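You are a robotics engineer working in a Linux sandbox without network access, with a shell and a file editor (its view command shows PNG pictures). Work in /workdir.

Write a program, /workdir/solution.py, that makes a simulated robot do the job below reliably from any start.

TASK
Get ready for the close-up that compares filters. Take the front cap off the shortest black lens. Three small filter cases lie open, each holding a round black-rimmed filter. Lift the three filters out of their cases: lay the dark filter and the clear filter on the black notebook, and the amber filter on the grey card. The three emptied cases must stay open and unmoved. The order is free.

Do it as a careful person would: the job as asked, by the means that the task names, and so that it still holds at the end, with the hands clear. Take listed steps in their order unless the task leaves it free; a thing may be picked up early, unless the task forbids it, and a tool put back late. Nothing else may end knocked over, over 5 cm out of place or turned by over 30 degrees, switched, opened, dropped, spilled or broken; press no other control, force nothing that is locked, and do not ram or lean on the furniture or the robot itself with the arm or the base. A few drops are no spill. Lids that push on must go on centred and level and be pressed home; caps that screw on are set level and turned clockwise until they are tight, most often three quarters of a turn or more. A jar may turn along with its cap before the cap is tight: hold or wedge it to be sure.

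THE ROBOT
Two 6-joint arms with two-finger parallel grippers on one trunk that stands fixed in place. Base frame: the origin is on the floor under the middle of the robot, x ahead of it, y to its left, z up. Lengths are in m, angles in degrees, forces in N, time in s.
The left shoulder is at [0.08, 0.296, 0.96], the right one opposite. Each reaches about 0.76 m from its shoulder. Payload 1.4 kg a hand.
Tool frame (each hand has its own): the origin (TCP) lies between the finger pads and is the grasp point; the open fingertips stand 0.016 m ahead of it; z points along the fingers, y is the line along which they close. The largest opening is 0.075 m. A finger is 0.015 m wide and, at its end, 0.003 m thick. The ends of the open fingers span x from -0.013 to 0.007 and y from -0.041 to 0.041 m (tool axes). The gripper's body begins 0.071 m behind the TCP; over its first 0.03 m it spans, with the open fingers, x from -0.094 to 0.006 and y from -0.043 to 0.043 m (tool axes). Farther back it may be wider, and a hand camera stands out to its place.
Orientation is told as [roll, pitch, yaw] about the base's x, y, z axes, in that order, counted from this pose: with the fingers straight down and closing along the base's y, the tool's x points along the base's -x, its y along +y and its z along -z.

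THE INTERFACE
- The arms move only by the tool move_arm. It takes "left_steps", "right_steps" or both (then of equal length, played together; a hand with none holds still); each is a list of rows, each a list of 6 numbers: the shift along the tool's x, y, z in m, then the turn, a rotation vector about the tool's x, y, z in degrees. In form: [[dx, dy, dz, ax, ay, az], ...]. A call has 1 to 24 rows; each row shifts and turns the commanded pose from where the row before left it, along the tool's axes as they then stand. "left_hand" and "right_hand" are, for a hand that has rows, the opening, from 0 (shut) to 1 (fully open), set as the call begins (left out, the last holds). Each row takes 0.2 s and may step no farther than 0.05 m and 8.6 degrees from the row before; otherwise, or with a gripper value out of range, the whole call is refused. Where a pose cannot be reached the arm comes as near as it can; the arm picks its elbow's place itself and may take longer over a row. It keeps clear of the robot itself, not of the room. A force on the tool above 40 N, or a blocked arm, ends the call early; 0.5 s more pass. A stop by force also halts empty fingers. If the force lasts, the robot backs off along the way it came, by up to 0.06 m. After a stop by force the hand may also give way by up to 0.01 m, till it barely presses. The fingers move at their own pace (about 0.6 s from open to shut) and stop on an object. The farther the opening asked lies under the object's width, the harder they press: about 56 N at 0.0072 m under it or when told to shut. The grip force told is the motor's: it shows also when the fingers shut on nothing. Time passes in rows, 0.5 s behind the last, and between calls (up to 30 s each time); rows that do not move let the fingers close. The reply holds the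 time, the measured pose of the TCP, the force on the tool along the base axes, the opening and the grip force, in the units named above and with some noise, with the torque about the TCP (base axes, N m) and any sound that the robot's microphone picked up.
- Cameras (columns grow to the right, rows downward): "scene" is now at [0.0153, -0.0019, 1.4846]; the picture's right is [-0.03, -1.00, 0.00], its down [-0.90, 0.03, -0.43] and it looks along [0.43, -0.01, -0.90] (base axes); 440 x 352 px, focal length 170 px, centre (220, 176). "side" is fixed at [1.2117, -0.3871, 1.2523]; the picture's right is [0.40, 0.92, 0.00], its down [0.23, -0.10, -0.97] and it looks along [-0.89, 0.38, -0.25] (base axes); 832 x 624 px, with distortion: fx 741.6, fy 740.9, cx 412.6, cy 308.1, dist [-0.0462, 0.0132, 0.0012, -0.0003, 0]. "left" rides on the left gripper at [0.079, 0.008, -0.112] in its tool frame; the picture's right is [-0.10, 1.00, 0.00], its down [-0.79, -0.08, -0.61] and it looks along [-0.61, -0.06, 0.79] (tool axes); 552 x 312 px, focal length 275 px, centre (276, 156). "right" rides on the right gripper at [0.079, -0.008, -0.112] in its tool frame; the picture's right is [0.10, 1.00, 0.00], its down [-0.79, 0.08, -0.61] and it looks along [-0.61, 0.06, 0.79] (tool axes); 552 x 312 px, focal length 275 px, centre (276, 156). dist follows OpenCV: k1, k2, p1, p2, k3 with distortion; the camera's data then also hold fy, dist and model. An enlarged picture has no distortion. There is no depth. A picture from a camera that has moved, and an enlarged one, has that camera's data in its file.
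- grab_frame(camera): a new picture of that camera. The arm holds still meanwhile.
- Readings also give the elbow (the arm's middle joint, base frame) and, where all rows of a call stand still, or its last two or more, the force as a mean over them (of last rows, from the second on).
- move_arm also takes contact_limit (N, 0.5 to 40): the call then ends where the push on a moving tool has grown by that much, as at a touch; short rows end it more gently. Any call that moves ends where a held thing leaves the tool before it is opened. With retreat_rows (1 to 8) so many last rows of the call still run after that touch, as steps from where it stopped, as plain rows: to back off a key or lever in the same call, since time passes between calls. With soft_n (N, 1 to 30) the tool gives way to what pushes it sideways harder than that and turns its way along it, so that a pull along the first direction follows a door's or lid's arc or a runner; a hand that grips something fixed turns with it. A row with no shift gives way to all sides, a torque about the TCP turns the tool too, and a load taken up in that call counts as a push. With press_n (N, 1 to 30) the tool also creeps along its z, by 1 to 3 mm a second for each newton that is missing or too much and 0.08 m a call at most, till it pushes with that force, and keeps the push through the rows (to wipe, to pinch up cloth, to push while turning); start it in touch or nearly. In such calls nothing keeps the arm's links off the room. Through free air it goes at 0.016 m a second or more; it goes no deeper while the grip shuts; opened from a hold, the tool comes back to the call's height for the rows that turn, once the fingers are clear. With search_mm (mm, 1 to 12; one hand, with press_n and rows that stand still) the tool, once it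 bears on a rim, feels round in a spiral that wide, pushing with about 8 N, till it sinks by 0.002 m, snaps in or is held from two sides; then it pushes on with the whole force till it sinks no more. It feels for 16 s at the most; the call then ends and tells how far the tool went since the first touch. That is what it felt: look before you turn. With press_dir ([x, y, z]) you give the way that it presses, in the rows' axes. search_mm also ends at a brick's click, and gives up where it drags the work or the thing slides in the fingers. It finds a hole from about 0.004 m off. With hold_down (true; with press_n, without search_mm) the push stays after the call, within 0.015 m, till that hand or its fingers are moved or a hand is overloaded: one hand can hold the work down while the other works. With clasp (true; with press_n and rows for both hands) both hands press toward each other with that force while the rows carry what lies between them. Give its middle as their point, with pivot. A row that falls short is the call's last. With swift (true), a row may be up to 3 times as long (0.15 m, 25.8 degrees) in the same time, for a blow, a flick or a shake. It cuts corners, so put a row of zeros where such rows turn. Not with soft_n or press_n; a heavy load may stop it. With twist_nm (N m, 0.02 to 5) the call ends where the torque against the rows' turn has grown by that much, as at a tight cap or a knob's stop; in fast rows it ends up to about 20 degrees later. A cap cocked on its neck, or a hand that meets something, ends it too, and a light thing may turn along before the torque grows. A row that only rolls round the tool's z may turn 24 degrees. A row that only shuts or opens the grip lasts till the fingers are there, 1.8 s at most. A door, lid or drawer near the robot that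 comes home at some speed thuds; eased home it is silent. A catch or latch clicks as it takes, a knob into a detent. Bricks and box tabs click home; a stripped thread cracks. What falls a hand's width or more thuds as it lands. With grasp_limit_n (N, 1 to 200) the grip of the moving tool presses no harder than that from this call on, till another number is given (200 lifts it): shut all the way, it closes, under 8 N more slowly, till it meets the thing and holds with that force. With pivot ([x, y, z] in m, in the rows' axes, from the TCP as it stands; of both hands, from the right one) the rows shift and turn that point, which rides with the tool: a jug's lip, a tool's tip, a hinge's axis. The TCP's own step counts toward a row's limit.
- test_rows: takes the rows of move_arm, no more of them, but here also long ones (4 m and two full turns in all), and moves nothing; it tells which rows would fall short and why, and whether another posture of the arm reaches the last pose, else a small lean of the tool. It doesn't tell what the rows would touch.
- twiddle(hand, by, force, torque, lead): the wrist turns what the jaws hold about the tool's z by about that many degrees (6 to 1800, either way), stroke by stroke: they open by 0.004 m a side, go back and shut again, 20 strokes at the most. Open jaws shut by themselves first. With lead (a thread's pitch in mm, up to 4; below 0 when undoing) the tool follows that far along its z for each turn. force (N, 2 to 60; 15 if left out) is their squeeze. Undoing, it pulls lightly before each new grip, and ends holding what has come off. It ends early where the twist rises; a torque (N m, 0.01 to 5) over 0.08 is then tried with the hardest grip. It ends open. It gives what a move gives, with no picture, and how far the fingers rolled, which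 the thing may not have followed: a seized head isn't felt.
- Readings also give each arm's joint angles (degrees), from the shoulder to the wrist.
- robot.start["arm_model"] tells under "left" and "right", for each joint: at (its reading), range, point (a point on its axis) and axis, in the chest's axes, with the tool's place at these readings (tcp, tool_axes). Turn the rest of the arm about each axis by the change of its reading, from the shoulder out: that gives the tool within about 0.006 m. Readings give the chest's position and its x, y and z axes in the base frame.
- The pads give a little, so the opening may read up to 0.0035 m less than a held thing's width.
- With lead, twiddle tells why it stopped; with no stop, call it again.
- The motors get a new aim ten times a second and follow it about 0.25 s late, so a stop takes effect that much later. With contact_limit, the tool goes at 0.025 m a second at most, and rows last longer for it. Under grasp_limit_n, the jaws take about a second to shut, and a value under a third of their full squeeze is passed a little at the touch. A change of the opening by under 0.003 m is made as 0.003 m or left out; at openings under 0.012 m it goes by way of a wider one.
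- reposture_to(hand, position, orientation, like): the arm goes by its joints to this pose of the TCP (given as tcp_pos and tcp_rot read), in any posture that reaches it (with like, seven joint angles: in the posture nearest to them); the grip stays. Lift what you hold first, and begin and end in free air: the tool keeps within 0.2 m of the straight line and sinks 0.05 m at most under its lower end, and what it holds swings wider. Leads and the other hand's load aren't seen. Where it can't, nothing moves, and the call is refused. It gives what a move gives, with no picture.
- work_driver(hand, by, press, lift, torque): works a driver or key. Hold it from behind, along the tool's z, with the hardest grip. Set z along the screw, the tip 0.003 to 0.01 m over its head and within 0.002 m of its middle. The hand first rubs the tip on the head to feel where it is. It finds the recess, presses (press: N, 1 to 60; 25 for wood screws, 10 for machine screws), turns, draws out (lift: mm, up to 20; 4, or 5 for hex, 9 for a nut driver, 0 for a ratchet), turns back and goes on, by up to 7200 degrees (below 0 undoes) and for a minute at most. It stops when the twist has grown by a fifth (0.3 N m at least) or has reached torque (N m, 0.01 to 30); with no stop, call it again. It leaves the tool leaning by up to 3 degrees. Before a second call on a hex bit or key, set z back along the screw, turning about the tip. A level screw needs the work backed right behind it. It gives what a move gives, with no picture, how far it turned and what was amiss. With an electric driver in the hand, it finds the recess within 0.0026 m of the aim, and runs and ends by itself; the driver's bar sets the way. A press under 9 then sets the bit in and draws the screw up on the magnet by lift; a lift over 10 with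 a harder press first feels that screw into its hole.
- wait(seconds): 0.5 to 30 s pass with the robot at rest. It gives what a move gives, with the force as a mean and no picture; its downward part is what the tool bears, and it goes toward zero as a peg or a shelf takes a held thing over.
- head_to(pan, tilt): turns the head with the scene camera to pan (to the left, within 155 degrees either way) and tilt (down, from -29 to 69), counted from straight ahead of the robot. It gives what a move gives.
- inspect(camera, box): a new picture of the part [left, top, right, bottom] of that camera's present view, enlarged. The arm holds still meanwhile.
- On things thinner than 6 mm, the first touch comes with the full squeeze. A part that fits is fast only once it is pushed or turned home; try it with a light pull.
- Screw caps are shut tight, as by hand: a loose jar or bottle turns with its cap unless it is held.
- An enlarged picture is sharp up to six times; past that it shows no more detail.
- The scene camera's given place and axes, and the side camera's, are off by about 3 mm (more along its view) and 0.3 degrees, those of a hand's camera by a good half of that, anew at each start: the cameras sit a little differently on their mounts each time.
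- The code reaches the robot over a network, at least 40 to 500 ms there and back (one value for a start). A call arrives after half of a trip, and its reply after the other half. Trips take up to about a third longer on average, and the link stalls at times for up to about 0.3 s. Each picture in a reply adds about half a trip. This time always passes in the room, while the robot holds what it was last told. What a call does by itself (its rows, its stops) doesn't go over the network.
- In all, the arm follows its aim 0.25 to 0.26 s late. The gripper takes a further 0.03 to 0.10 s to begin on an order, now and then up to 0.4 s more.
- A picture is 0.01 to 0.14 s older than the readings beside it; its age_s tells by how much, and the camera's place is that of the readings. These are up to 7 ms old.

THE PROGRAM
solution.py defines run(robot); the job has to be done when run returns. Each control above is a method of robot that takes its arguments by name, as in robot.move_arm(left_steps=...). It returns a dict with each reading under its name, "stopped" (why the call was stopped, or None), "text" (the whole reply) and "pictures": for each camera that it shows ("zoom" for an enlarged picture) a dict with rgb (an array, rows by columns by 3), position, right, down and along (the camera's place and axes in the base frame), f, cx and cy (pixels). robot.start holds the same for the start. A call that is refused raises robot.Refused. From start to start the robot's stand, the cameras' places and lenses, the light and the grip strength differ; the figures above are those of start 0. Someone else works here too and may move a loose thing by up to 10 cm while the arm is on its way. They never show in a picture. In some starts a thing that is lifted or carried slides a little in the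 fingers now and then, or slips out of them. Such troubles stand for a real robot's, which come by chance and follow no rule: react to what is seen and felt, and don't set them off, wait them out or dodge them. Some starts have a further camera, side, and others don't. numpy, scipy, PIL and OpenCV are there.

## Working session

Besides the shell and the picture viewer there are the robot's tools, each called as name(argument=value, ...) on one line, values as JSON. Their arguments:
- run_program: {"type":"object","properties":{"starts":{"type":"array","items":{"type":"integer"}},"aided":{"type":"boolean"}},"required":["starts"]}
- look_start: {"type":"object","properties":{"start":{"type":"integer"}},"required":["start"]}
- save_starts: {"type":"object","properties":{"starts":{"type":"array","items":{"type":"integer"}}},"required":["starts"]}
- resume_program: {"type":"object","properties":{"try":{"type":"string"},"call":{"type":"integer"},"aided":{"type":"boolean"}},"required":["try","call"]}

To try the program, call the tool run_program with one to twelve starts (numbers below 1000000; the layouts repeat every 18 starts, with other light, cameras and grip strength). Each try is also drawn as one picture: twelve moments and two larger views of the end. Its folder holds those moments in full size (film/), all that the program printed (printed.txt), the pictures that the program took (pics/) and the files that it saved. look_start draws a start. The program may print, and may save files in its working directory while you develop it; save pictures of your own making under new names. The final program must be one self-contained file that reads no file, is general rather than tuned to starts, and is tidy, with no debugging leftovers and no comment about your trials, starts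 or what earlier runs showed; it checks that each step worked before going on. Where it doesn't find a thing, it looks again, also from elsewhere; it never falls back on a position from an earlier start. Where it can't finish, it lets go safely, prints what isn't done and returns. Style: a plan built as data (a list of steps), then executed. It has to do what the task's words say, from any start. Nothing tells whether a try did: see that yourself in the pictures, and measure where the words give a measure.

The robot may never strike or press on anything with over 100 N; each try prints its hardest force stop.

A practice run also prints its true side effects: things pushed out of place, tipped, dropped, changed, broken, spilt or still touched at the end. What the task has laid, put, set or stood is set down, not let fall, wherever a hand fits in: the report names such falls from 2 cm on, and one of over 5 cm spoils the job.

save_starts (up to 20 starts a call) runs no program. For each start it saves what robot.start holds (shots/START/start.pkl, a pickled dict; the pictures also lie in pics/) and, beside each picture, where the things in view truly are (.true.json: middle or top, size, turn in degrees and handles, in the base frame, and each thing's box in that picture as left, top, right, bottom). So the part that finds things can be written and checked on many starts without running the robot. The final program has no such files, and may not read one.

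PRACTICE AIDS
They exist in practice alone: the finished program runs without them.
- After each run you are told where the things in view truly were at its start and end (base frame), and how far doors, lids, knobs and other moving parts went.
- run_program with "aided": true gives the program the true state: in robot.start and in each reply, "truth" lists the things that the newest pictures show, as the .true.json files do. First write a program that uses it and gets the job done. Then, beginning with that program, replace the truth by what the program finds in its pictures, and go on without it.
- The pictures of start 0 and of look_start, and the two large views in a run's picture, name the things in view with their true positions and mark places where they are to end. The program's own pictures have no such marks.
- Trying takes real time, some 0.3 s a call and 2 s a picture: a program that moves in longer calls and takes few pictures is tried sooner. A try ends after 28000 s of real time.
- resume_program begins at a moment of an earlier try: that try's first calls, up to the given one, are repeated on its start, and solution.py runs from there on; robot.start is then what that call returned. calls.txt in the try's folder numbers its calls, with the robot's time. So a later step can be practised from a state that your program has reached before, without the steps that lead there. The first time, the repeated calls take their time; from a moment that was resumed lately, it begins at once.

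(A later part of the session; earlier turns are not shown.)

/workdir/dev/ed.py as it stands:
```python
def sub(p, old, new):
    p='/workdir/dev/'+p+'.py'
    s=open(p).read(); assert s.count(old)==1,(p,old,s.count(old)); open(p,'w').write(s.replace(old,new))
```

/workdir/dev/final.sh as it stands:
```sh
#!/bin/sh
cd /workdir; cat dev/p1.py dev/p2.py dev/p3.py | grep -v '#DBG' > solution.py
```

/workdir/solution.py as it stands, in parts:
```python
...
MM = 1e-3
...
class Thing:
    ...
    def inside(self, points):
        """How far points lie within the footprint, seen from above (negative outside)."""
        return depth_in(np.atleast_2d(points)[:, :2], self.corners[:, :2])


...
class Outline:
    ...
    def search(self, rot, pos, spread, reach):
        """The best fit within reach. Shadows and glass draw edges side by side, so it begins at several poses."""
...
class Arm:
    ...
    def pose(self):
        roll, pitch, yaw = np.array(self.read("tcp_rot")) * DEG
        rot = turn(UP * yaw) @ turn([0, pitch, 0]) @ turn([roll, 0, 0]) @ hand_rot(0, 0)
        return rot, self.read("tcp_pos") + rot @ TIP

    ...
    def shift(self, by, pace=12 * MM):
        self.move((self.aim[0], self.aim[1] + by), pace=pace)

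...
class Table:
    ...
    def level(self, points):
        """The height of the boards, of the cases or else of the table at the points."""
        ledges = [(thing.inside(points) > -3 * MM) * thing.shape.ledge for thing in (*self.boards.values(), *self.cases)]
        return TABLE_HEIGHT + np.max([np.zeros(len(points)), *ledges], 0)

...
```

```bash
cd /workdir/dev; python - <<'E'
from ed import sub
sub('p3', '''        ledges = [(thing.inside(points) > -3 * MM) * thing.shape.ledge for thing in (*self.boards.values(), *self.cases)]
''', '''        flats = [*self.boards.values(), *self.cases]
        ledges = [(flat.inside(points) > -3 * MM) * flat.shape.ledge for flat in flats]
''')
E
./final.sh; cd ..; sed -n 575,835p solution.py
```

```text
        x = self.ground[..., 0]
        beyond = np.where(~self.known & (x < self.NEAR + 0.13), x, self.NEAR).max(0)
        front = np.percentile(beyond[abs(self.ground[0, :, 1]) < 0.4], 80)
        return self.ground[::10, ::10][((room > DISC_RADIUS + 18 * MM) & (x > front + 85 * MM))[::10, ::10]]


# ---------------------------------------------------------------------------- the robot

TABLE_HEIGHT = 0.90
TRAVEL_HEIGHT = TABLE_HEIGHT + 0.10
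GRIP_FORCE, CAP_FORCE, BARREL_FORCE = 6.0, 14.0, 35.0
# The straighter the elbow, the less exactly the hand follows its aim.
LEAST_BEND, STEADY_BEND = 30 * DEG, 42 * DEG
# Leaning further, the hand camera would meet the table before the fingers.
GREATEST_LEAN = 46 * DEG
TOUCH_STEP = 2.5 * MM
DISC_GRIP = 2 * DISC_RADIUS - 8 * MM


class Trouble(Exception):
    """Something did not go as it should."""


class Rig:
    """The robot's controls, its latest readings and its arms."""

    def __init__(self, robot):
        self.robot, self.readings = robot, robot.start
        self.arms = [Arm(self, "left", 1), Arm(self, "right", -1)]

    def call(self, control, **arguments):
        try:
            reply = getattr(self.robot, control)(**arguments)
        except self.robot.Refused as refusal:
            raise Trouble(f"{control} was refused: {refusal}") from refusal
        if "left_tcp_pos" in reply:
            self.readings = reply
        return reply

    def picture(self, camera):
        return View.of(self.call("grab_frame", camera=camera)["pictures"][camera])

    def zoom(self, camera, box):
        return View.of(self.call("inspect", camera=camera, box=box)["pictures"]["zoom"])


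class Chain:
    """The joints of one arm, to tell beforehand which poses it reaches and how it gives way."""

    STIFFNESS = np.array([80.0, 80.0, 80.0, 10.0, 10.0, 10.0])
    ELBOW = 2

    def __init__(self, model, chest):
        self.moving = moving = np.linalg.norm(model["axis"], axis=1) > 0.5
        self.angles, self.limits = (np.array(model[key])[moving] * DEG for key in ("at", "range"))
        self.points = np.array(model["point"])[moving] + chest
        self.axes = np.array([axis / np.linalg.norm(axis) for axis in np.array(model["axis"])[moving]])
        self.rot = turn(turn_vector(np.array(model["tool_axes"]).T))
        self.tip = np.array(model["tcp"]) + chest + self.rot @ TIP

    def forward(self, changes):
        rot, shift, axes, points = LEVEL, np.zeros(3), [], []
        for axis, point, change in zip(self.axes, self.points, changes):
            axes.append(rot @ axis)
            points.append(rot @ point + shift)
            rot = rot @ turn(axis * change)
            shift = points[-1] - rot @ point
        tip = rot @ self.tip + shift
        return rot @ self.rot, tip, np.c_[np.cross(axes, tip - points), axes].T

    def reaches(self, rot, tip, margin=6 * DEG, bend=0.0):
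        """Whether it reaches that pose with every joint clear of its limits and the elbow bent so far."""
        changes = np.zeros(len(self.angles))
        for _ in range(25):
            now_rot, now_tip, jacobian = self.forward(changes)
            error = np.r_[tip - now_tip, turn_vector(rot @ now_rot.T)]
            if np.linalg.norm(error) < 0.5 * MM:
                angles = self.angles + changes
                slack = np.minimum(angles - self.limits[:, 0], self.limits[:, 1] - angles)
                return slack.min() > margin and angles[self.ELBOW] > bend
            step = np.linalg.solve(jacobian.T @ jacobian + 1e-5 * np.eye(len(changes)), jacobian.T @ error)
            changes += step * min(1.0, 0.4 / abs(step).max())
        return False

    def leaned(self, rot, tip):
        """That pose, leaning further forward if the wrist cannot point down so steeply there."""
        rots = (rot @ turn([0, -more, 0]) for more in np.arange(0, GREATEST_LEAN - np.arccos(-rot[2, 2]), 4 * DEG))
        return next((each for each in rots if self.reaches(each, tip, 10 * DEG, LEAST_BEND)), rot), tip

    def give(self, angles, force):
        """The shift and turn of the hand under a force on TIP, at these joint readings."""
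        jacobian = self.forward(np.array(angles)[self.moving] * DEG - self.angles)[2]
        return np.split(jacobian @ (force @ jacobian[:3] / self.STIFFNESS), 2)


class Arm:
    """One arm. A pose is the tool's axes and the place of TIP, as the motors read them.

    The readings are some degrees and millimetres off. tilt and offset tell how the room showed
    in them when the hand camera last fitted something level.
    """

    def __init__(self, rig, side, sign):
        self.rig, self.side, self.sign = rig, side, sign
        self.chain = Chain(rig.robot.start["arm_model"][side], rig.robot.start["chest position"])
        self.aim = rot, tip = self.pose()
        view = View.of(rig.robot.start["pictures"][side])
        self.camera = View(view.rgb, (view.eye - tip) @ rot, view.axes @ rot, view.f, view.centre)
        self.mount_errors, self.is_shut = [], False
        self.tilt, self.offset = LEVEL, np.zeros(3)

    def read(self, name):
        return self.rig.readings[f"{self.side}_{name}"]

    def pose(self):
        roll, pitch, yaw = np.array(self.read("tcp_rot")) * DEG
        rot = turn(UP * yaw) @ turn([0, pitch, 0]) @ turn([roll, 0, 0]) @ hand_rot(0, 0)
        return rot, self.read("tcp_pos") + rot @ TIP

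    @property
    def tip(self):
        return self.pose()[1]

    @property
    def width(self):
        return self.read("gripper_width")

    @property
    def eye(self):
        rot, tip = self.pose()
        return tip + rot @ self.camera.eye

    def holds_disc(self):
        """Whether the shut fingers press on a disc. If width and force disagree, they are read again."""
        for _ in range(3):
            if not (self.is_shut and -5 * MM < self.width - 2 * DISC_RADIUS < 4 * MM):
                break
            if self.read("finger_force") > 1.5 and self.width - 2 * DISC_RADIUS < 1.2 * MM:
                return True
            self.rig.call("wait", seconds=0.5)
        return False

    def play(self, rows, **options):
        """Send the rows. After a stop or a row out of reach the robot aims where the hand is."""
        for first in range(0, len(rows), 24):
            reply = self.rig.call("move_arm", **{f"{self.side}_steps": rows[first:first + 24]}, **options)
            if reply["stopped"] or "out of reach" in reply["text"]:
                short, self.aim = np.linalg.norm(self.tip - self.aim[1]), self.pose()
                if reply["stopped"] or short > 25 * MM:
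                    raise Trouble(f"the {self.side} arm stopped: {reply['stopped'] or 'out of reach'}")
                return

    def move(self, *poses, pace=35 * MM):
        """Aim along straight legs, each eased in and out, at no more than pace a row."""
        rows = []
        for end_rot, end_tip in poses:
            start_rot, start_tip = rot, tip = self.aim
            swing = turn_vector(end_rot @ start_rot.T)
            length = max(np.linalg.norm(end_tip - start_tip) / pace, np.linalg.norm(swing) / (8 * DEG))
            count = 1 + int(np.pi / 2 * length)
            for share in (1 - np.cos(np.arange(1, count + 1) * np.pi / count)) / 2:
                next_rot, next_tip = turn(swing * share) @ start_rot, start_tip + share * (end_tip - start_tip)
                shift = next_tip - next_rot @ TIP - (tip - rot @ TIP)
                rows.append(np.r_[shift @ rot, turn_vector(rot.T @ next_rot) / DEG].tolist())
                rot, tip = next_rot, next_tip
            self.aim = end_rot, end_tip
        self.play(rows)

    def shift(self, by, pace=12 * MM):
        self.move((self.aim[0], self.aim[1] + by), pace=pace)

    def relax(self):
        """Aim where the hand is, so that it stops pressing and friction holds it."""
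        self.move(self.pose())

    def push(self, rot, tip, force):
        """Aim beyond a pose so that the hand, if it is held there, exerts just that force."""
        shift, swing = self.chain.give(self.read("joint angles"), force)
        self.move((turn(swing) @ rot, tip + shift), pace=5 * MM)

    def sink_to(self, rot, tip):
        """Come to a pose from above and from one side, so that friction and play act alike each time."""
        now_rot, now_tip = self.pose()
        rot, tip = rot @ now_rot.T @ self.aim[0], self.aim[1] + tip - now_tip
        aside = turn(rot @ [1.5 * DEG, 0, 1.5 * DEG]) @ rot, tip + 18 * MM * UP - 8 * MM * rot[:, 1]
        self.move(aside, (rot, tip + 14 * MM * UP), (rot, tip), pace=8 * MM)

    def touch_down(self, floor, normal, doubt):
        """Lower the hand until it stalls, and take the push off again.

        TIP is expected to stall at the floor point; it goes no further beyond that than doubt.
        """
        gaps = [(self.tip - floor) @ normal]
        while gaps[-1] > -doubt and len(gaps) < 35:
            step = np.clip(gaps[-1] - 10 * MM, TOUCH_STEP, 30 * MM)
            self.shift(-normal * step)
            gaps.append((self.tip - floor) @ normal)
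            short = step - (gaps[-2] - gaps[-1])
            if short > 12 * MM:
                self.shift(normal * short)
                return
            steps = 1 if max(gaps[-1], doubt) < 2 * MM else 2
            if len(gaps) > steps + 1 and gaps[-1 - steps] - gaps[-1] < MM:
                self.shift(normal * steps * TOUCH_STEP)
                return

    def grip(self, opening, force=GRIP_FORCE):
        self.is_shut = opening <= DISC_GRIP
        self.play([[0.0] * 6], **{f"{self.side}_hand": min(opening / FULL_OPENING, 1.0)}, grasp_limit_n=force)

    def let_go(self):
        """Open just enough to free what is held, and lift the fingers clear of it."""
        self.relax()
        if self.is_shut:
            self.grip(self.width + 8 * MM)
        self.shift(UP * 28 * MM)

    def rise(self):
        """Straight up to where the hand passes over everything."""
        rot, tip = self.pose()
        self.move(self.chain.leaned(rot, tip + UP * max(TRAVEL_HEIGHT - tip[2], 0)), pace=25 * MM)

    def park(self):
        """Beside the table and out of the head camera's view."""
        place = np.array([0.26, self.sign * 0.52, TRAVEL_HEIGHT + 0.01])
        for _ in range(3):
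            if apart(self.tip, place) > 30 * MM:
                with suppress(Trouble):
                    self.rise()
                    self.move((hand_rot(self.sign * 45 * DEG, 20 * DEG), place))

    def own_solids(self):
        """The parts of the hand that its camera sees."""
        rot, tip = self.pose()
        solids = both_fingers(FINGER_END, self.width) + both_fingers(FINGER_ROOT, self.width) + [HAND_BODY]
        return [solid @ rot.T + tip for solid in solids]

    def look_at(self, points):
        """An enlarged picture of the points and of the fingertips, which tell where the camera sits."""
        rot, tip = self.pose()
        ends = both_fingers(block((-8, 4), (0, 12), (-18, 6)), self.width)
        view = self.rig.zoom(self.side, self.camera.box_round(np.vstack([(points - tip) @ rot] + ends)))
        fingers = Outline(view, view.edge_image(tip),
                          Shape(both_fingers(FINGER_END, self.width), usable=lambda rim: rim[:, 2] > -16 * MM), tip)
        _, pos, support = fingers.fit(rot, fingers.slide(rot, tip, 5 * MM), [3 * MM] * 3 + [1e-5] * 3,
                                      (3, 2, 1.5, 1, 1))
        if support > 0.65:
            self.mount_errors.append((pos - tip) @ rot)
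        return self.corrected(view)

    def corrected(self, view):
        """The view with the camera where the fingertips have shown it to sit."""
        if self.mount_errors:
            view.eye = view.eye - self.pose()[0] @ np.median(self.mount_errors, 0)
        return view


# ---------------------------------------------------------------------------- what is where

class Table:
    """Everything found on the table, gathered from one or more maps.
```

```bash
cd /workdir; grep -n "\.eye" solution.py | grep -v "view\.eye\|np\.eye" ; python - <<'E'
import glob,re,numpy as np
first=[];cum=[]
for d in sorted(glob.glob('/workdir/runs/04*')+glob.glob('/workdir/runs/039*')+glob.glob('/workdir/runs/034*')):
    prev=None;l0=None
    for l in open(d+'/dbg.txt'):
        m=re.search(r"lag \[ *(-?[\d.]+) +(-?[\d.]+) +(-?[\d.]+)\]",l)
        if not m: 
            prev=None; l0=None; continue
        z=float(m.group(3))
        if ' down ' in l and prev is not None:
            if l0 is None: l0=prev
            first.append((z-prev,d[-11:],l[:22])); cum.append((z-l0,d[-11:],l[:22]))
        else: l0=None
        prev=z
print(sorted(first)[-12:]); print(sorted(cum)[-14:])
E
```

```text
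172:        self.rgb, self.eye, self.axes, self.f, self.centre = rgb, eye, axes, f, centre
182:        local = (points - self.eye) @ self.axes.T
187:        return self.f / max((point - self.eye) @ self.axes[2], 5 * MM)
395:        eye = views[0].eye
440:        return self.eye + rays @ self.axes * (self.eye[2] - self.height - above)
453:        steps = (steps - steps.mean()) * (self.eye[2] - self.height - above) / (self.eye[2] - self.height)
705:        return tip + rot @ self.camera.eye
[(5.4, '034_start15', '[58]    down 58.6 w 0.'), (5.4, '039_start28', '[60]    down 60.7 w 0.'), (5.7, '040_start29', '[69]    down 61.9 w 0.'), (6.2, '039_start19', '[58]    down 58.1 w 0.'), (6.4, '039_start27', '[66]    down 16.4 w 0.'), (6.6, '034_start13', '[61]    down 58.0 w 0.'), (6.9, '034_start17', '[59]    down 60.8 w 0.'), (7.199999999999999, '040_start32', '[261]    down 17.1 w 0'), (10.2, '039_start26', '[67]    down 53.6 w 0.'), (33.900000000000006, '039_start25', '[65]    down 46.7 w 0.'), (38.0, '039_start25', '[61]    down 52.6 w 0.'), (38.1, '039_start25', '[62]    down 50.6 w 0.')]
[(13.8, '034_start16', '[269]    down -1.2 w 0'), (14.2, '040_start34', '[231]    down -3.8 w 0'), (14.3, '039_start26', '[71]    down 8.8 w 0.0'), (15.1, '034_start15', '[62]    down 12.1 w 0.'), (15.1, '034_start20', '[70]    down -0.0 w 0.'), (15.1, '039_start23', '[188]    down -4.4 w 0'), (15.9, '039_start28', '[108]    down -4.1 w 0'), (16.599999999999998, '040_start34', '[232]    down -3.9 w 0'), (17.5, '034_start15', '[63]    down 12.1 w 0.'), (17.5, '039_start23', '[189]    down -4.5 w 0'), (18.2, '039_start28', '[109]    down -4.3 w 0'), (33.900000000000006, '039_start25', '[65]    down 46.7 w 0.'), (36.0, '039_start25', '[61]    down 52.6 w 0.'), (74.1, '039_start25', '[62]    down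 50.6 w 0.')]
```

```bash
cd /workdir/dev; python - <<'E'
from ed import sub
sub('p2', '''    @property
    def eye(self):
        rot, tip = self.pose()
        return tip + rot @ self.camera.eye

''', '')
sub('p2', '''        gaps = [(self.tip - floor) @ normal]
''', '''        gaps, held_back = [(self.tip - floor) @ normal], 0.0
''')
sub('p2', '''            short = step - (gaps[-2] - gaps[-1])
            if short > 12 * MM:
                self.shift(normal * short)
                return
''', '''            held_back += step - (gaps[-2] - gaps[-1])
            if held_back > 25 * MM:
                self.shift(normal * (held_back - 8 * MM))
                return
''')
E
./final.sh; cd ..; awk 'length>120{print FILENAME":"NR": "length}' solution.py; python -c "import solution"; tail -75 solution.py; md5sum solution.py
```

```text
        raise Trouble("there is no place for it within reach")
    places += [(spot, "table") for _, spot in rank_spots(table, arm, hold.lay_lean, spare)
               if apart(spot, places[0][0]) > 50 * MM][:1]
    try:
        grip_height = take(table, hold, disc)
        if barrel and apart(disc.pos, table.lens.pos) < 6 * MM:
            pull_off(table, hold, barrel)
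        last_seen[step.disc] = disc.pos
        lay(table, hold, step.disc, grip_height, places)
    finally:
        here = arm.tip - hold.offset
        if step.disc in last_seen and apart(here, disc.pos) > 20 * MM and grip_height:
            last_seen[step.disc] = here
        if arm.holds_disc():
            with suppress(Trouble):
                set_down(table, hold, step.disc, grip_height)
            arm.let_go()


# ---------------------------------------------------------------------------- the plan

@dataclass
class Step:
    """Lay a disc on a board, so far along it from its middle, or on the bare table."""
    disc: str
    onto: str
    along: float = 0.0


PLAN = [Step(CAP, "table"),
        Step(AMBER, "grey card"),
        Step(CLEAR, "notebook", 32 * MM),
        Step(DARK, "notebook", -50 * MM)]
# A step is tried several times, and a second pass takes up what is left or was disturbed meanwhile.
TRIES, PASSES = 4, 2


def is_in_view(table, step):
    return step.disc in table.discs and (step.onto == "table" or step.onto in table.boards)


def is_in_place(table, step):
    if not is_in_view(table, step):
        return False
    disc = table.discs[step.disc]
    if step.onto in BOARDS:
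        return is_loose(disc) and table.room(disc.pos, step.disc, step.onto) > -2 * MM
    return is_loose(disc) and all(apart(disc.pos, other.pos) > 2 * DISC_RADIUS
                                  for other in table.discs.values() if other is not disc)


def is_done(table, step):
    """Whether the disc is in its place and leaves room for those that are still to join it."""
    return is_in_place(table, step) and all(is_in_place(table, other) or board_spots(table, other)
                                            for other in PLAN if other.onto == step.onto)


def run(robot):
    rig, table = Rig(robot), Table({})
    try:
        table = survey(rig, table.last_seen)
        for step in PLAN * PASSES:
            for _ in range(TRIES):
                if is_done(table, step) or not is_in_view(table, step):
                    break
                try:
                    fetch(rig, table, step)
                except Trouble as trouble:
                    print(f"{step.disc}: {trouble}")
                table = survey(rig, table.last_seen)
    except Trouble as trouble:
        print(f"Cannot go on: {trouble}")
    for step in PLAN:
        if not is_in_place(table, step):
            print(f"Not done: the {step.disc} is not seen lying on the {step.onto}.")
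d79f54ca0f11ec1e4a12bcc0f478ebad  solution.py
```

run_program(starts=[41,142,243,344,445,546,647,748,849,950,1051,1152])

```text
start 41: the program ran to its end; ended at 309 s after 208 calls; force stops 0; side effects: none; picture: runs/041_start41/film.png
truly, at the start (base frame, m): standard prime lens middle [0.53, -0.12, 0.936], turned -90.0 degrees; 58mm neutral density filter middle [0.561, 0.36, 0.907], turned 115.0 degrees; notebook middle [0.54, 0.1, 0.906], turned -90.0 degrees; 58mm UV filter middle [0.56, 0.26, 0.907], turned 55.0 degrees; 58mm warming filter middle [0.56, -0.22, 0.907], turned 115.0 degrees; plastic grey card middle [0.54, -0.34, 0.901], turned -90.0 degrees; 58mm UV filter case middle [0.56, 0.26, 0.904], turned 90.0 degrees; 58mm neutral density filter case middle [0.56, 0.36, 0.904], turned 90.0 degrees; 58mm warming filter case middle [0.56, -0.22, 0.904], turned 90.0 degrees; standard prime rear cap middle [0.53, -0.12, 0.907], turned -90.0 degrees; standard lens focus ring middle [0.53, -0.12, 0.949], turned to 0.0 degrees (shut 0.0, open 110.0); standard prime front cap middle [0.53, -0.12, 0.965], turned -90.0 degrees; 58mm UV filter case lid middle [0.639, 0.26, 0.905], turned to 175.0 degrees (shut 0.0, open 175.0); 58mm neutral density filter case lid middle [0.639, 0.36, 0.905], turned to 175.0 degrees (shut 0.0, open 175.0); 58mm warming filter case lid middle [0.639, -0.22, 0.905], turned to 175.0 degrees (shut 0.0, open 175.0)
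truly, at the end (base frame, m): standard prime lens middle [0.53, -0.121, 0.936], turned -90.0 degrees; 58mm neutral density filter middle [0.494, 0.073, 0.916], turned 41.0 degrees; notebook middle [0.54, 0.097, 0.906], turned -89.0 degrees; 58mm UV filter middle [0.556, 0.109, 0.916], turned 79.0 degrees; 58mm warming filter middle [0.541, -0.338, 0.905], turned 66.0 degrees; plastic grey card middle [0.54, -0.34, 0.901], turned -90.0 degrees; 58mm neutral density filter case middle [0.56, 0.361, 0.904], turned 90.0 degrees; standard prime front cap middle [0.463, -0.181, 0.904], turned -159.0 degrees; 58mm UV filter case middle [0.56, 0.261, 0.904], turned 89.0 degrees; 58mm neutral density filter case lid middle [0.639, 0.361, 0.905], turned to 175.0 degrees (shut 0.0, open 175.0); 58mm warming filter case middle [0.559, -0.219, 0.904], turned 90.0 degrees
truly, parts that move: standard lens focus ring turns from 0 (shut) to 110 (open) degrees: 0 at the start, 0 to 0.3 on the way, 0 at the end; 58mm UV filter case lid turns from 0 (shut) to 175 (open) degrees: 175 at the start, 175 to 175 on the way, 175 at the end; 58mm neutral density filter case lid turns from 0 (shut) to 175 (open) degrees: 175 at the start, 175 to 175 on the way, 175 at the end; 58mm warming filter case lid turns from 0 (shut) to 175 (open) degrees: 175 at the start, 175 to 175 on the way, 175 at the end; 77mm polarizing filter case lid turns from 0 (shut) to 175 (open) degrees: -0 at the start, -0 to -0 on the way, -0 at the end; 77mm polarizer ring turns from 0 (shut) to 360 (open) degrees: -0 at the start, -0 to -0 on the way, -0 at the end; standard prime focus switch slides from 0 (shut) to 4 (open) mm: 0 at the start, 0 to 0 on the way, 0 at the end; wide lens focus ring turns from 0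 (shut) to 110 (open) degrees: 0 at the start, 0 to 0 on the way, 0 at the end

start 142: the program ran to its end; ended at 376 s after 240 calls; force stops 0; side effects: none; picture: runs/041_start142/film.png
truly, at the start (base frame, m): standard prime lens middle [0.53, -0.12, 0.936], turned -90.0 degrees; 58mm neutral density filter middle [0.561, 0.36, 0.907], turned 115.0 degrees; notebook middle [0.54, 0.1, 0.906], turned -90.0 degrees; 58mm UV filter middle [0.56, 0.26, 0.907], turned 55.0 degrees; 58mm warming filter middle [0.56, -0.22, 0.907], turned 115.0 degrees; plastic grey card middle [0.54, -0.34, 0.901], turned -90.0 degrees; 58mm UV filter case middle [0.56, 0.26, 0.904], turned 90.0 degrees; 58mm neutral density filter case middle [0.56, 0.36, 0.904], turned 90.0 degrees; 58mm warming filter case middle [0.56, -0.22, 0.904], turned 90.0 degrees; standard prime rear cap middle [0.53, -0.12, 0.907], turned -90.0 degrees; standard lens focus ring middle [0.53, -0.12, 0.949], turned to 0.0 degrees (shut 0.0, open 110.0); standard prime front cap middle [0.53, -0.12, 0.965], turned -90.0 degrees; 58mm UV filter case lid middle [0.639, 0.26, 0.905], turned to 175.0 degrees (shut 0.0, open 175.0); 58mm neutral density filter case lid middle [0.639, 0.36, 0.905], turned to 175.0 degrees (shut 0.0, open 175.0); 58mm warming filter case lid middle [0.639, -0.22, 0.905], turned to 175.0 degrees (shut 0.0, open 175.0)
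truly, at the end (base frame, m): standard prime lens middle [0.53, -0.12, 0.936], turned -90.0 degrees; 58mm neutral density filter middle [0.496, 0.1, 0.916], turned 48.0 degrees; notebook middle [0.54, 0.1, 0.906], turned -90.0 degrees; 58mm UV filter middle [0.573, 0.094, 0.916], turned 95.0 degrees; 58mm warming filter middle [0.545, -0.336, 0.905], turned 67.0 degrees; plastic grey card middle [0.541, -0.34, 0.901], turned -90.0 degrees; 58mm neutral density filter case middle [0.559, 0.362, 0.904], turned 89.0 degrees; 58mm UV filter case middle [0.559, 0.26, 0.904], turned 90.0 degrees; standard prime front cap middle [0.456, -0.162, 0.904], turned -154.0 degrees; 58mm neutral density filter case lid middle [0.638, 0.361, 0.905], turned to 175.0 degrees (shut 0.0, open 175.0); 58mm warming filter case middle [0.559, -0.22, 0.904], turned 90.0 degrees
truly, parts that move: standard lens focus ring turns from 0 (shut) to 110 (open) degrees: 0 at the start, 0 to 0.1 on the way, 0.1 at the end; 58mm UV filter case lid turns from 0 (shut) to 175 (open) degrees: 175 at the start, 175 to 175 on the way, 175 at the end; 58mm neutral density filter case lid turns from 0 (shut) to 175 (open) degrees: 175 at the start, 175 to 175 on the way, 175 at the end; 58mm warming filter case lid turns from 0 (shut) to 175 (open) degrees: 175 at the start, 175 to 175 on the way, 175 at the end; 77mm polarizing filter case lid turns from 0 (shut) to 175 (open) degrees: -0 at the start, -0 to -0 on the way, -0 at the end; 77mm polarizer ring turns from 0 (shut) to 360 (open) degrees: -0 at the start, -0 to -0 on the way, -0 at the end; standard prime focus switch slides from 0 (shut) to 4 (open) mm: 0 at the start, 0 to 0 on the way, 0 at the end; wide lens focus ring turns from 0 (shut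) to 110 (open) degrees: 0 at the start, 0 to 0 on the way, 0 at the end
clear filter: the left arm stopped: stopped in row 11 (left hand): the held thing left the tool; the commanded pose is now the measured one
dark filter: the left arm stopped: stopped in row 6 (left hand): the held thing left the tool; the commanded pose is now the measured one

start 243: the program ran to its end; ended at 431 s after 247 calls; force stops 0; side effects: none; picture: runs/041_start243/film.png
truly, at the start (base frame, m): standard prime lens middle [0.48, -0.12, 0.936], turned -90.0 degrees; 58mm neutral density filter middle [0.511, 0.36, 0.907], turned 115.0 degrees; notebook middle [0.49, 0.1, 0.906], turned -90.0 degrees; 58mm UV filter middle [0.51, 0.26, 0.907], turned 55.0 degrees; 58mm warming filter middle [0.51, -0.22, 0.907], turned 115.0 degrees; plastic grey card middle [0.49, -0.34, 0.901], turned -90.0 degrees; 58mm warming filter case middle [0.51, -0.22, 0.904], turned 90.0 degrees; 58mm UV filter case middle [0.51, 0.26, 0.904], turned 90.0 degrees; standard prime rear cap middle [0.48, -0.12, 0.907], turned -90.0 degrees; standard lens focus ring middle [0.48, -0.12, 0.949], turned to 0.0 degrees (shut 0.0, open 110.0); standard prime front cap middle [0.48, -0.12, 0.965], turned -90.0 degrees; 58mm neutral density filter case middle [0.51, 0.36, 0.904], turned 90.0 degrees; 58mm warming filter case lid middle [0.589, -0.22, 0.905], turned to 175.0 degrees (shut 0.0, open 175.0); 58mm UV filter case lid middle [0.589, 0.26, 0.905], turned to 175.0 degrees (shut 0.0, open 175.0); 58mm neutral density filter case lid middle [0.589, 0.36, 0.905], turned to 175.0 degrees (shut 0.0, open 175.0)
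truly, at the end (base frame, m): standard prime lens middle [0.48, -0.12, 0.936], turned -90.0 degrees; 58mm neutral density filter middle [0.435, 0.095, 0.916], turned 71.0 degrees; notebook middle [0.49, 0.1, 0.906], turned -90.0 degrees; 58mm UV filter middle [0.518, 0.094, 0.916], turned 75.0 degrees; 58mm warming filter middle [0.493, -0.344, 0.905], turned 155.0 degrees; plastic grey card middle [0.49, -0.34, 0.901], turned -90.0 degrees; 58mm neutral density filter case middle [0.509, 0.361, 0.904], turned 90.0 degrees; 58mm UV filter case middle [0.509, 0.26, 0.904], turned 90.0 degrees; 58mm neutral density filter case lid middle [0.587, 0.361, 0.905], turned to 175.0 degrees (shut 0.0, open 175.0); standard prime front cap middle [0.418, -0.178, 0.904], turned -158.0 degrees; 58mm warming filter case middle [0.507, -0.221, 0.904], turned 91.0 degrees; 58mm UV filter case lid middle [0.588, 0.26, 0.905], turned to 175.0 degrees (shut 0.0, open 175.0)
truly, parts that move: standard lens focus ring turns from 0 (shut) to 110 (open) degrees: 0 at the start, 0 to 0.3 on the way, 0.3 at the end; 58mm warming filter case lid turns from 0 (shut) to 175 (open) degrees: 175 at the start, 175 to 175 on the way, 175 at the end; 58mm UV filter case lid turns from 0 (shut) to 175 (open) degrees: 175 at the start, 175 to 175 on the way, 175 at the end; 58mm neutral density filter case lid turns from 0 (shut) to 175 (open) degrees: 175 at the start, 175 to 175 on the way, 175 at the end; 77mm polarizing filter case lid turns from 0 (shut) to 175 (open) degrees: -0 at the start, -0 to -0 on the way, -0 at the end; 77mm polarizer ring turns from 0 (shut) to 360 (open) degrees: -0 at the start, -0 to -0 on the way, -0 at the end; standard prime focus switch slides from 0 (shut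) to 4 (open) mm: 0 at the start, 0 to 0 on the way, 0 at the end; wide lens focus ring turns from 0 (shut) to 110 (open) degrees: 0 at the start, 0 to 0 on the way, 0 at the end
amber filter: the right arm stopped: stopped in row 6 (right hand): the held thing left the tool; the commanded pose is now the measured one
dark filter: the left arm stopped: stopped in row 12 (left hand): the held thing left the tool; the commanded pose is now the measured one

start 344: the program ran to its end; ended at 292 s after 212 calls; force stops 0; side effects: none; picture: runs/041_start344/film.png
truly, at the start (base frame, m): standard prime lens middle [0.53, -0.12, 0.936], turned -90.0 degrees; 58mm neutral density filter middle [0.561, 0.36, 0.907], turned 115.0 degrees; notebook middle [0.54, 0.1, 0.906], turned -90.0 degrees; 58mm UV filter middle [0.56, 0.26, 0.907], turned 55.0 degrees; 58mm warming filter middle [0.56, -0.22, 0.907], turned 115.0 degrees; plastic grey card middle [0.54, -0.34, 0.901], turned -90.0 degrees; 58mm UV filter case middle [0.56, 0.26, 0.904], turned 90.0 degrees; 58mm neutral density filter case middle [0.56, 0.36, 0.904], turned 90.0 degrees; 58mm warming filter case middle [0.56, -0.22, 0.904], turned 90.0 degrees; standard prime rear cap middle [0.53, -0.12, 0.907], turned -90.0 degrees; standard lens focus ring middle [0.53, -0.12, 0.949], turned to 0.0 degrees (shut 0.0, open 110.0); standard prime front cap middle [0.53, -0.12, 0.965], turned -90.0 degrees; 58mm UV filter case lid middle [0.639, 0.26, 0.905], turned to 175.0 degrees (shut 0.0, open 175.0); 58mm neutral density filter case lid middle [0.639, 0.36, 0.905], turned to 175.0 degrees (shut 0.0, open 175.0); 58mm warming filter case lid middle [0.639, -0.22, 0.905],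 turned to 175.0 degrees (shut 0.0, open 175.0)
truly, at the end (base frame, m): standard prime lens middle [0.533, -0.122, 0.936], turned -90.0 degrees; 58mm neutral density filter middle [0.491, 0.112, 0.916], turned 44.0 degrees; notebook middle [0.54, 0.1, 0.906], turned -90.0 degrees; 58mm UV filter middle [0.568, 0.101, 0.916], turned 78.0 degrees; 58mm warming filter middle [0.545, -0.337, 0.905], turned 67.0 degrees; plastic grey card middle [0.541, -0.34, 0.901], turned -90.0 degrees; 58mm neutral density filter case middle [0.561, 0.36, 0.904], turned 90.0 degrees; 58mm UV filter case middle [0.56, 0.26, 0.904], turned 90.0 degrees; 58mm neutral density filter case lid middle [0.639, 0.36, 0.905], turned to 175.0 degrees (shut 0.0, open 175.0); standard prime front cap middle [0.467, -0.175, 0.904], turned -157.0 degrees
truly, parts that move: standard lens focus ring turns from 0 (shut) to 110 (open) degrees: 0 at the start, 0 to 8.7 on the way, 7.6 at the end; 58mm UV filter case lid turns from 0 (shut) to 175 (open) degrees: 175 at the start, 175 to 175 on the way, 175 at the end; 58mm neutral density filter case lid turns from 0 (shut) to 175 (open) degrees: 175 at the start, 175 to 175 on the way, 175 at the end; 58mm warming filter case lid turns from 0 (shut) to 175 (open) degrees: 175 at the start, 175 to 175 on the way, 175 at the end; 77mm polarizing filter case lid turns from 0 (shut) to 175 (open) degrees: -0 at the start, -0 to -0 on the way, -0 at the end; 77mm polarizer ring turns from 0 (shut) to 360 (open) degrees: -0 at the start, -0 to -0 on the way, -0 at the end; standard prime focus switch slides from 0 (shut) to 4 (open) mm: 0 at the start, 0 to 0 on the way, 0 at the end; wide lens focus ring turns from 0 (shut) to 110 (open) degrees: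 0 at the start, 0 to 0 on the way, 0 at the end

start 445: the program ran to its end; ended at 348 s after 194 calls; force stops 0; side effects: none; picture: runs/041_start445/film.png
truly, at the start (base frame, m): standard prime lens middle [0.48, -0.17, 0.936], turned -90.0 degrees; 58mm neutral density filter middle [0.511, 0.31, 0.907], turned 115.0 degrees; notebook middle [0.49, 0.05, 0.906], turned -90.0 degrees; 58mm UV filter middle [0.51, 0.21, 0.907], turned 55.0 degrees; 58mm warming filter middle [0.51, -0.27, 0.907], turned 115.0 degrees; plastic grey card middle [0.49, -0.39, 0.901], turned -90.0 degrees; standard prime rear cap middle [0.48, -0.17, 0.907], turned -90.0 degrees; standard lens focus ring middle [0.48, -0.17, 0.949], turned to 0.0 degrees (shut 0.0, open 110.0); standard prime front cap middle [0.48, -0.17, 0.965], turned -90.0 degrees; 58mm warming filter case middle [0.51, -0.27, 0.904], turned 90.0 degrees; 58mm UV filter case middle [0.51, 0.21, 0.904], turned 90.0 degrees; 58mm neutral density filter case middle [0.51, 0.31, 0.904], turned 90.0 degrees; 58mm warming filter case lid middle [0.589, -0.27, 0.905], turned to 175.0 degrees (shut 0.0, open 175.0); 58mm UV filter case lid middle [0.589, 0.21, 0.905], turned to 175.0 degrees (shut 0.0, open 175.0); 58mm neutral density filter case lid middle [0.589, 0.31, 0.905], turned to 175.0 degrees (shut 0.0, open 175.0)
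truly, at the end (base frame, m): standard prime lens middle [0.48, -0.17, 0.936], turned -90.0 degrees; 58mm neutral density filter middle [0.444, 0.056, 0.916], turned 125.0 degrees; notebook middle [0.49, 0.05, 0.906], turned -90.0 degrees; 58mm UV filter middle [0.52, 0.054, 0.916], turned 72.0 degrees; 58mm warming filter middle [0.492, -0.389, 0.905], turned 149.0 degrees; plastic grey card middle [0.49, -0.39, 0.901], turned -90.0 degrees; 58mm neutral density filter case middle [0.509, 0.309, 0.904], turned 90.0 degrees; standard prime front cap middle [0.416, -0.226, 0.904], turned -159.0 degrees; 58mm warming filter case middle [0.509, -0.27, 0.904], turned 90.0 degrees; 58mm neutral density filter case lid middle [0.588, 0.309, 0.905], turned to 175.0 degrees (shut 0.0, open 175.0); 58mm UV filter case middle [0.509, 0.21, 0.904], turned 89.0 degrees; standard lens focus ring middle [0.48, -0.17, 0.949], turned to 0.3 degrees (shut 0.0, open 110.0); 58mm warming filter case lid middle [0.588, -0.27, 0.905], turned to 175.0 degrees (shut 0.0, open 175.0); standard prime rear cap middle [0.48, -0.17, 0.907], turned -90.0 degrees
truly, parts that move: standard lens focus ring turns from 0 (shut) to 110 (open) degrees: 0 at the start, 0 to 0.5 on the way, 0.3 at the end; 58mm warming filter case lid turns from 0 (shut) to 175 (open) degrees: 175 at the start, 175 to 175 on the way, 175 at the end; 58mm UV filter case lid turns from 0 (shut) to 175 (open) degrees: 175 at the start, 175 to 175 on the way, 175 at the end; 58mm neutral density filter case lid turns from 0 (shut) to 175 (open) degrees: 175 at the start, 175 to 175 on the way, 175 at the end; 77mm polarizing filter case lid turns from 0 (shut) to 175 (open) degrees: -0 at the start, -0 to -0 on the way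, -0 at the end; 77mm polarizer ring turns from 0 (shut) to 360 (open) degrees: -0 at the start, -0 to -0 on the way, -0 at the end; standard prime focus switch slides from 0 (shut) to 4 (open) mm: 0 at the start, 0 to 0 on the way, 0 at the end; wide lens focus ring turns from 0 (shut) to 110 (open) degrees: 0 at the start, 0 to 0 on the way, 0 at the end

start 546: the program ran to its end; ended at 354 s after 250 calls; force stops 0; side effects: none; picture: runs/041_start546/film.png
truly, at the start (base frame, m): standard prime lens middle [0.48, -0.12, 0.936], turned -90.0 degrees; 58mm neutral density filter middle [0.511, 0.36, 0.907], turned 115.0 degrees; notebook middle [0.49, 0.1, 0.906], turned -90.0 degrees; 58mm UV filter middle [0.51, 0.26, 0.907], turned 55.0 degrees; 58mm warming filter middle [0.51, -0.22, 0.907], turned 115.0 degrees; plastic grey card middle [0.49, -0.34, 0.901], turned -90.0 degrees; 58mm UV filter case middle [0.51, 0.26, 0.904], turned 90.0 degrees; 58mm warming filter case middle [0.51, -0.22, 0.904], turned 90.0 degrees; 58mm neutral density filter case middle [0.51, 0.36, 0.904], turned 90.0 degrees; standard prime rear cap middle [0.48, -0.12, 0.907], turned -90.0 degrees; standard lens focus ring middle [0.48, -0.12, 0.949], turned to 0.0 degrees (shut 0.0, open 110.0); standard prime front cap middle [0.48, -0.12, 0.965], turned -90.0 degrees; 58mm UV filter case lid middle [0.589, 0.26, 0.905], turned to 175.0 degrees (shut 0.0, open 175.0); 58mm warming filter case lid middle [0.589, -0.22, 0.905], turned to 175.0 degrees (shut 0.0, open 175.0); 58mm neutral density filter case lid middle [0.589, 0.36, 0.905], turned to 175.0 degrees (shut 0.0, open 175.0)
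truly, at the end (base frame, m): standard prime lens middle [0.481, -0.12, 0.936], turned -90.0 degrees; 58mm neutral density filter middle [0.44, 0.093, 0.916], turned 41.0 degrees; notebook middle [0.49, 0.1, 0.906], turned -90.0 degrees; 58mm UV filter middle [0.521, 0.092, 0.916], turned 76.0 degrees; 58mm warming filter middle [0.487, -0.341, 0.905], turned 157.0 degrees; plastic grey card middle [0.49, -0.34, 0.901], turned -90.0 degrees; 58mm neutral density filter case middle [0.508, 0.363, 0.904], turned 88.0 degrees; 58mm UV filter case middle [0.51, 0.26, 0.904], turned 90.0 degrees; 58mm neutral density filter case lid middle [0.587, 0.361, 0.905], turned to 175.0 degrees (shut 0.0, open 175.0); standard prime front cap middle [0.418, -0.171, 0.904], turned -158.0 degrees; 58mm warming filter case middle [0.507, -0.221, 0.904], turned 91.0 degrees; 58mm UV filter case lid middle [0.589, 0.259, 0.905], turned to 175.0 degrees (shut 0.0, open 175.0)
truly, parts that move: standard lens focus ring turns from 0 (shut) to 110 (open) degrees: 0 at the start, 0 to 0.7 on the way, 0.3 at the end; 58mm UV filter case lid turns from 0 (shut) to 175 (open) degrees: 175 at the start, 175 to 175 on the way, 175 at the end; 58mm warming filter case lid turns from 0 (shut) to 175 (open) degrees: 175 at the start, 175 to 175 on the way, 175 at the end; 58mm neutral density filter case lid turns from 0 (shut) to 175 (open) degrees: 175 at the start, 175 to 175 on the way, 175 at the end; 77mm polarizing filter case lid turns from 0 (shut) to 175 (open) degrees: -0 at the start, -0 to -0 on the way, -0 at the end; 77mm polarizer ring turns from 0 (shut) to 360 (open) degrees: -0 at the start, -0 to -0 on the way, -0 at the end; standard prime focus switch slides from 0 (shut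) to 4 (open) mm: 0 at the start, 0 to 0 on the way, -0 at the end; wide lens focus ring turns from 0 (shut) to 110 (open) degrees: 0 at the start, 0 to 0 on the way, 0 at the end

start 647: the program ran to its end; ended at 312 s after 183 calls; force stops 0; side effects: none; picture: runs/041_start647/film.png
truly, at the start (base frame, m): standard prime lens middle [0.53, -0.12, 0.936], turned -90.0 degrees; 58mm neutral density filter middle [0.561, 0.36, 0.907], turned 115.0 degrees; notebook middle [0.54, 0.1, 0.906], turned -90.0 degrees; 58mm UV filter middle [0.56, 0.26, 0.907], turned 55.0 degrees; 58mm warming filter middle [0.56, -0.22, 0.907], turned 115.0 degrees; plastic grey card middle [0.54, -0.34, 0.901], turned -90.0 degrees; 58mm UV filter case middle [0.56, 0.26, 0.904], turned 90.0 degrees; 58mm neutral density filter case middle [0.56, 0.36, 0.904], turned 90.0 degrees; 58mm warming filter case middle [0.56, -0.22, 0.904], turned 90.0 degrees; standard prime rear cap middle [0.53, -0.12, 0.907], turned -90.0 degrees; standard lens focus ring middle [0.53, -0.12, 0.949], turned to 0.0 degrees (shut 0.0, open 110.0); standard prime front cap middle [0.53, -0.12, 0.965], turned -90.0 degrees; 58mm UV filter case lid middle [0.639, 0.26, 0.905], turned to 175.0 degrees (shut 0.0, open 175.0); 58mm neutral density filter case lid middle [0.639, 0.36, 0.905], turned to 175.0 degrees (shut 0.0, open 175.0); 58mm warming filter case lid middle [0.639, -0.22, 0.905], turned to 175.0 degrees (shut 0.0, open 175.0)
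truly, at the end (base frame, m): standard prime lens middle [0.53, -0.121, 0.936], turned -90.0 degrees; 58mm neutral density filter middle [0.502, 0.091, 0.916], turned 41.0 degrees; notebook middle [0.54, 0.1, 0.906], turned -90.0 degrees; 58mm UV filter middle [0.56, 0.123, 0.916], turned 76.0 degrees; 58mm warming filter middle [0.543, -0.334, 0.905], turned 67.0 degrees; plastic grey card middle [0.541, -0.34, 0.901], turned -90.0 degrees; 58mm neutral density filter case middle [0.559, 0.361, 0.904], turned 90.0 degrees; 58mm UV filter case middle [0.56, 0.26, 0.904], turned 90.0 degrees; standard prime front cap middle [0.461, -0.171, 0.904], turned -156.0 degrees; 58mm neutral density filter case lid middle [0.638, 0.361, 0.905], turned to 175.0 degrees (shut 0.0, open 175.0); 58mm warming filter case middle [0.56, -0.22, 0.904], turned 90.0 degrees
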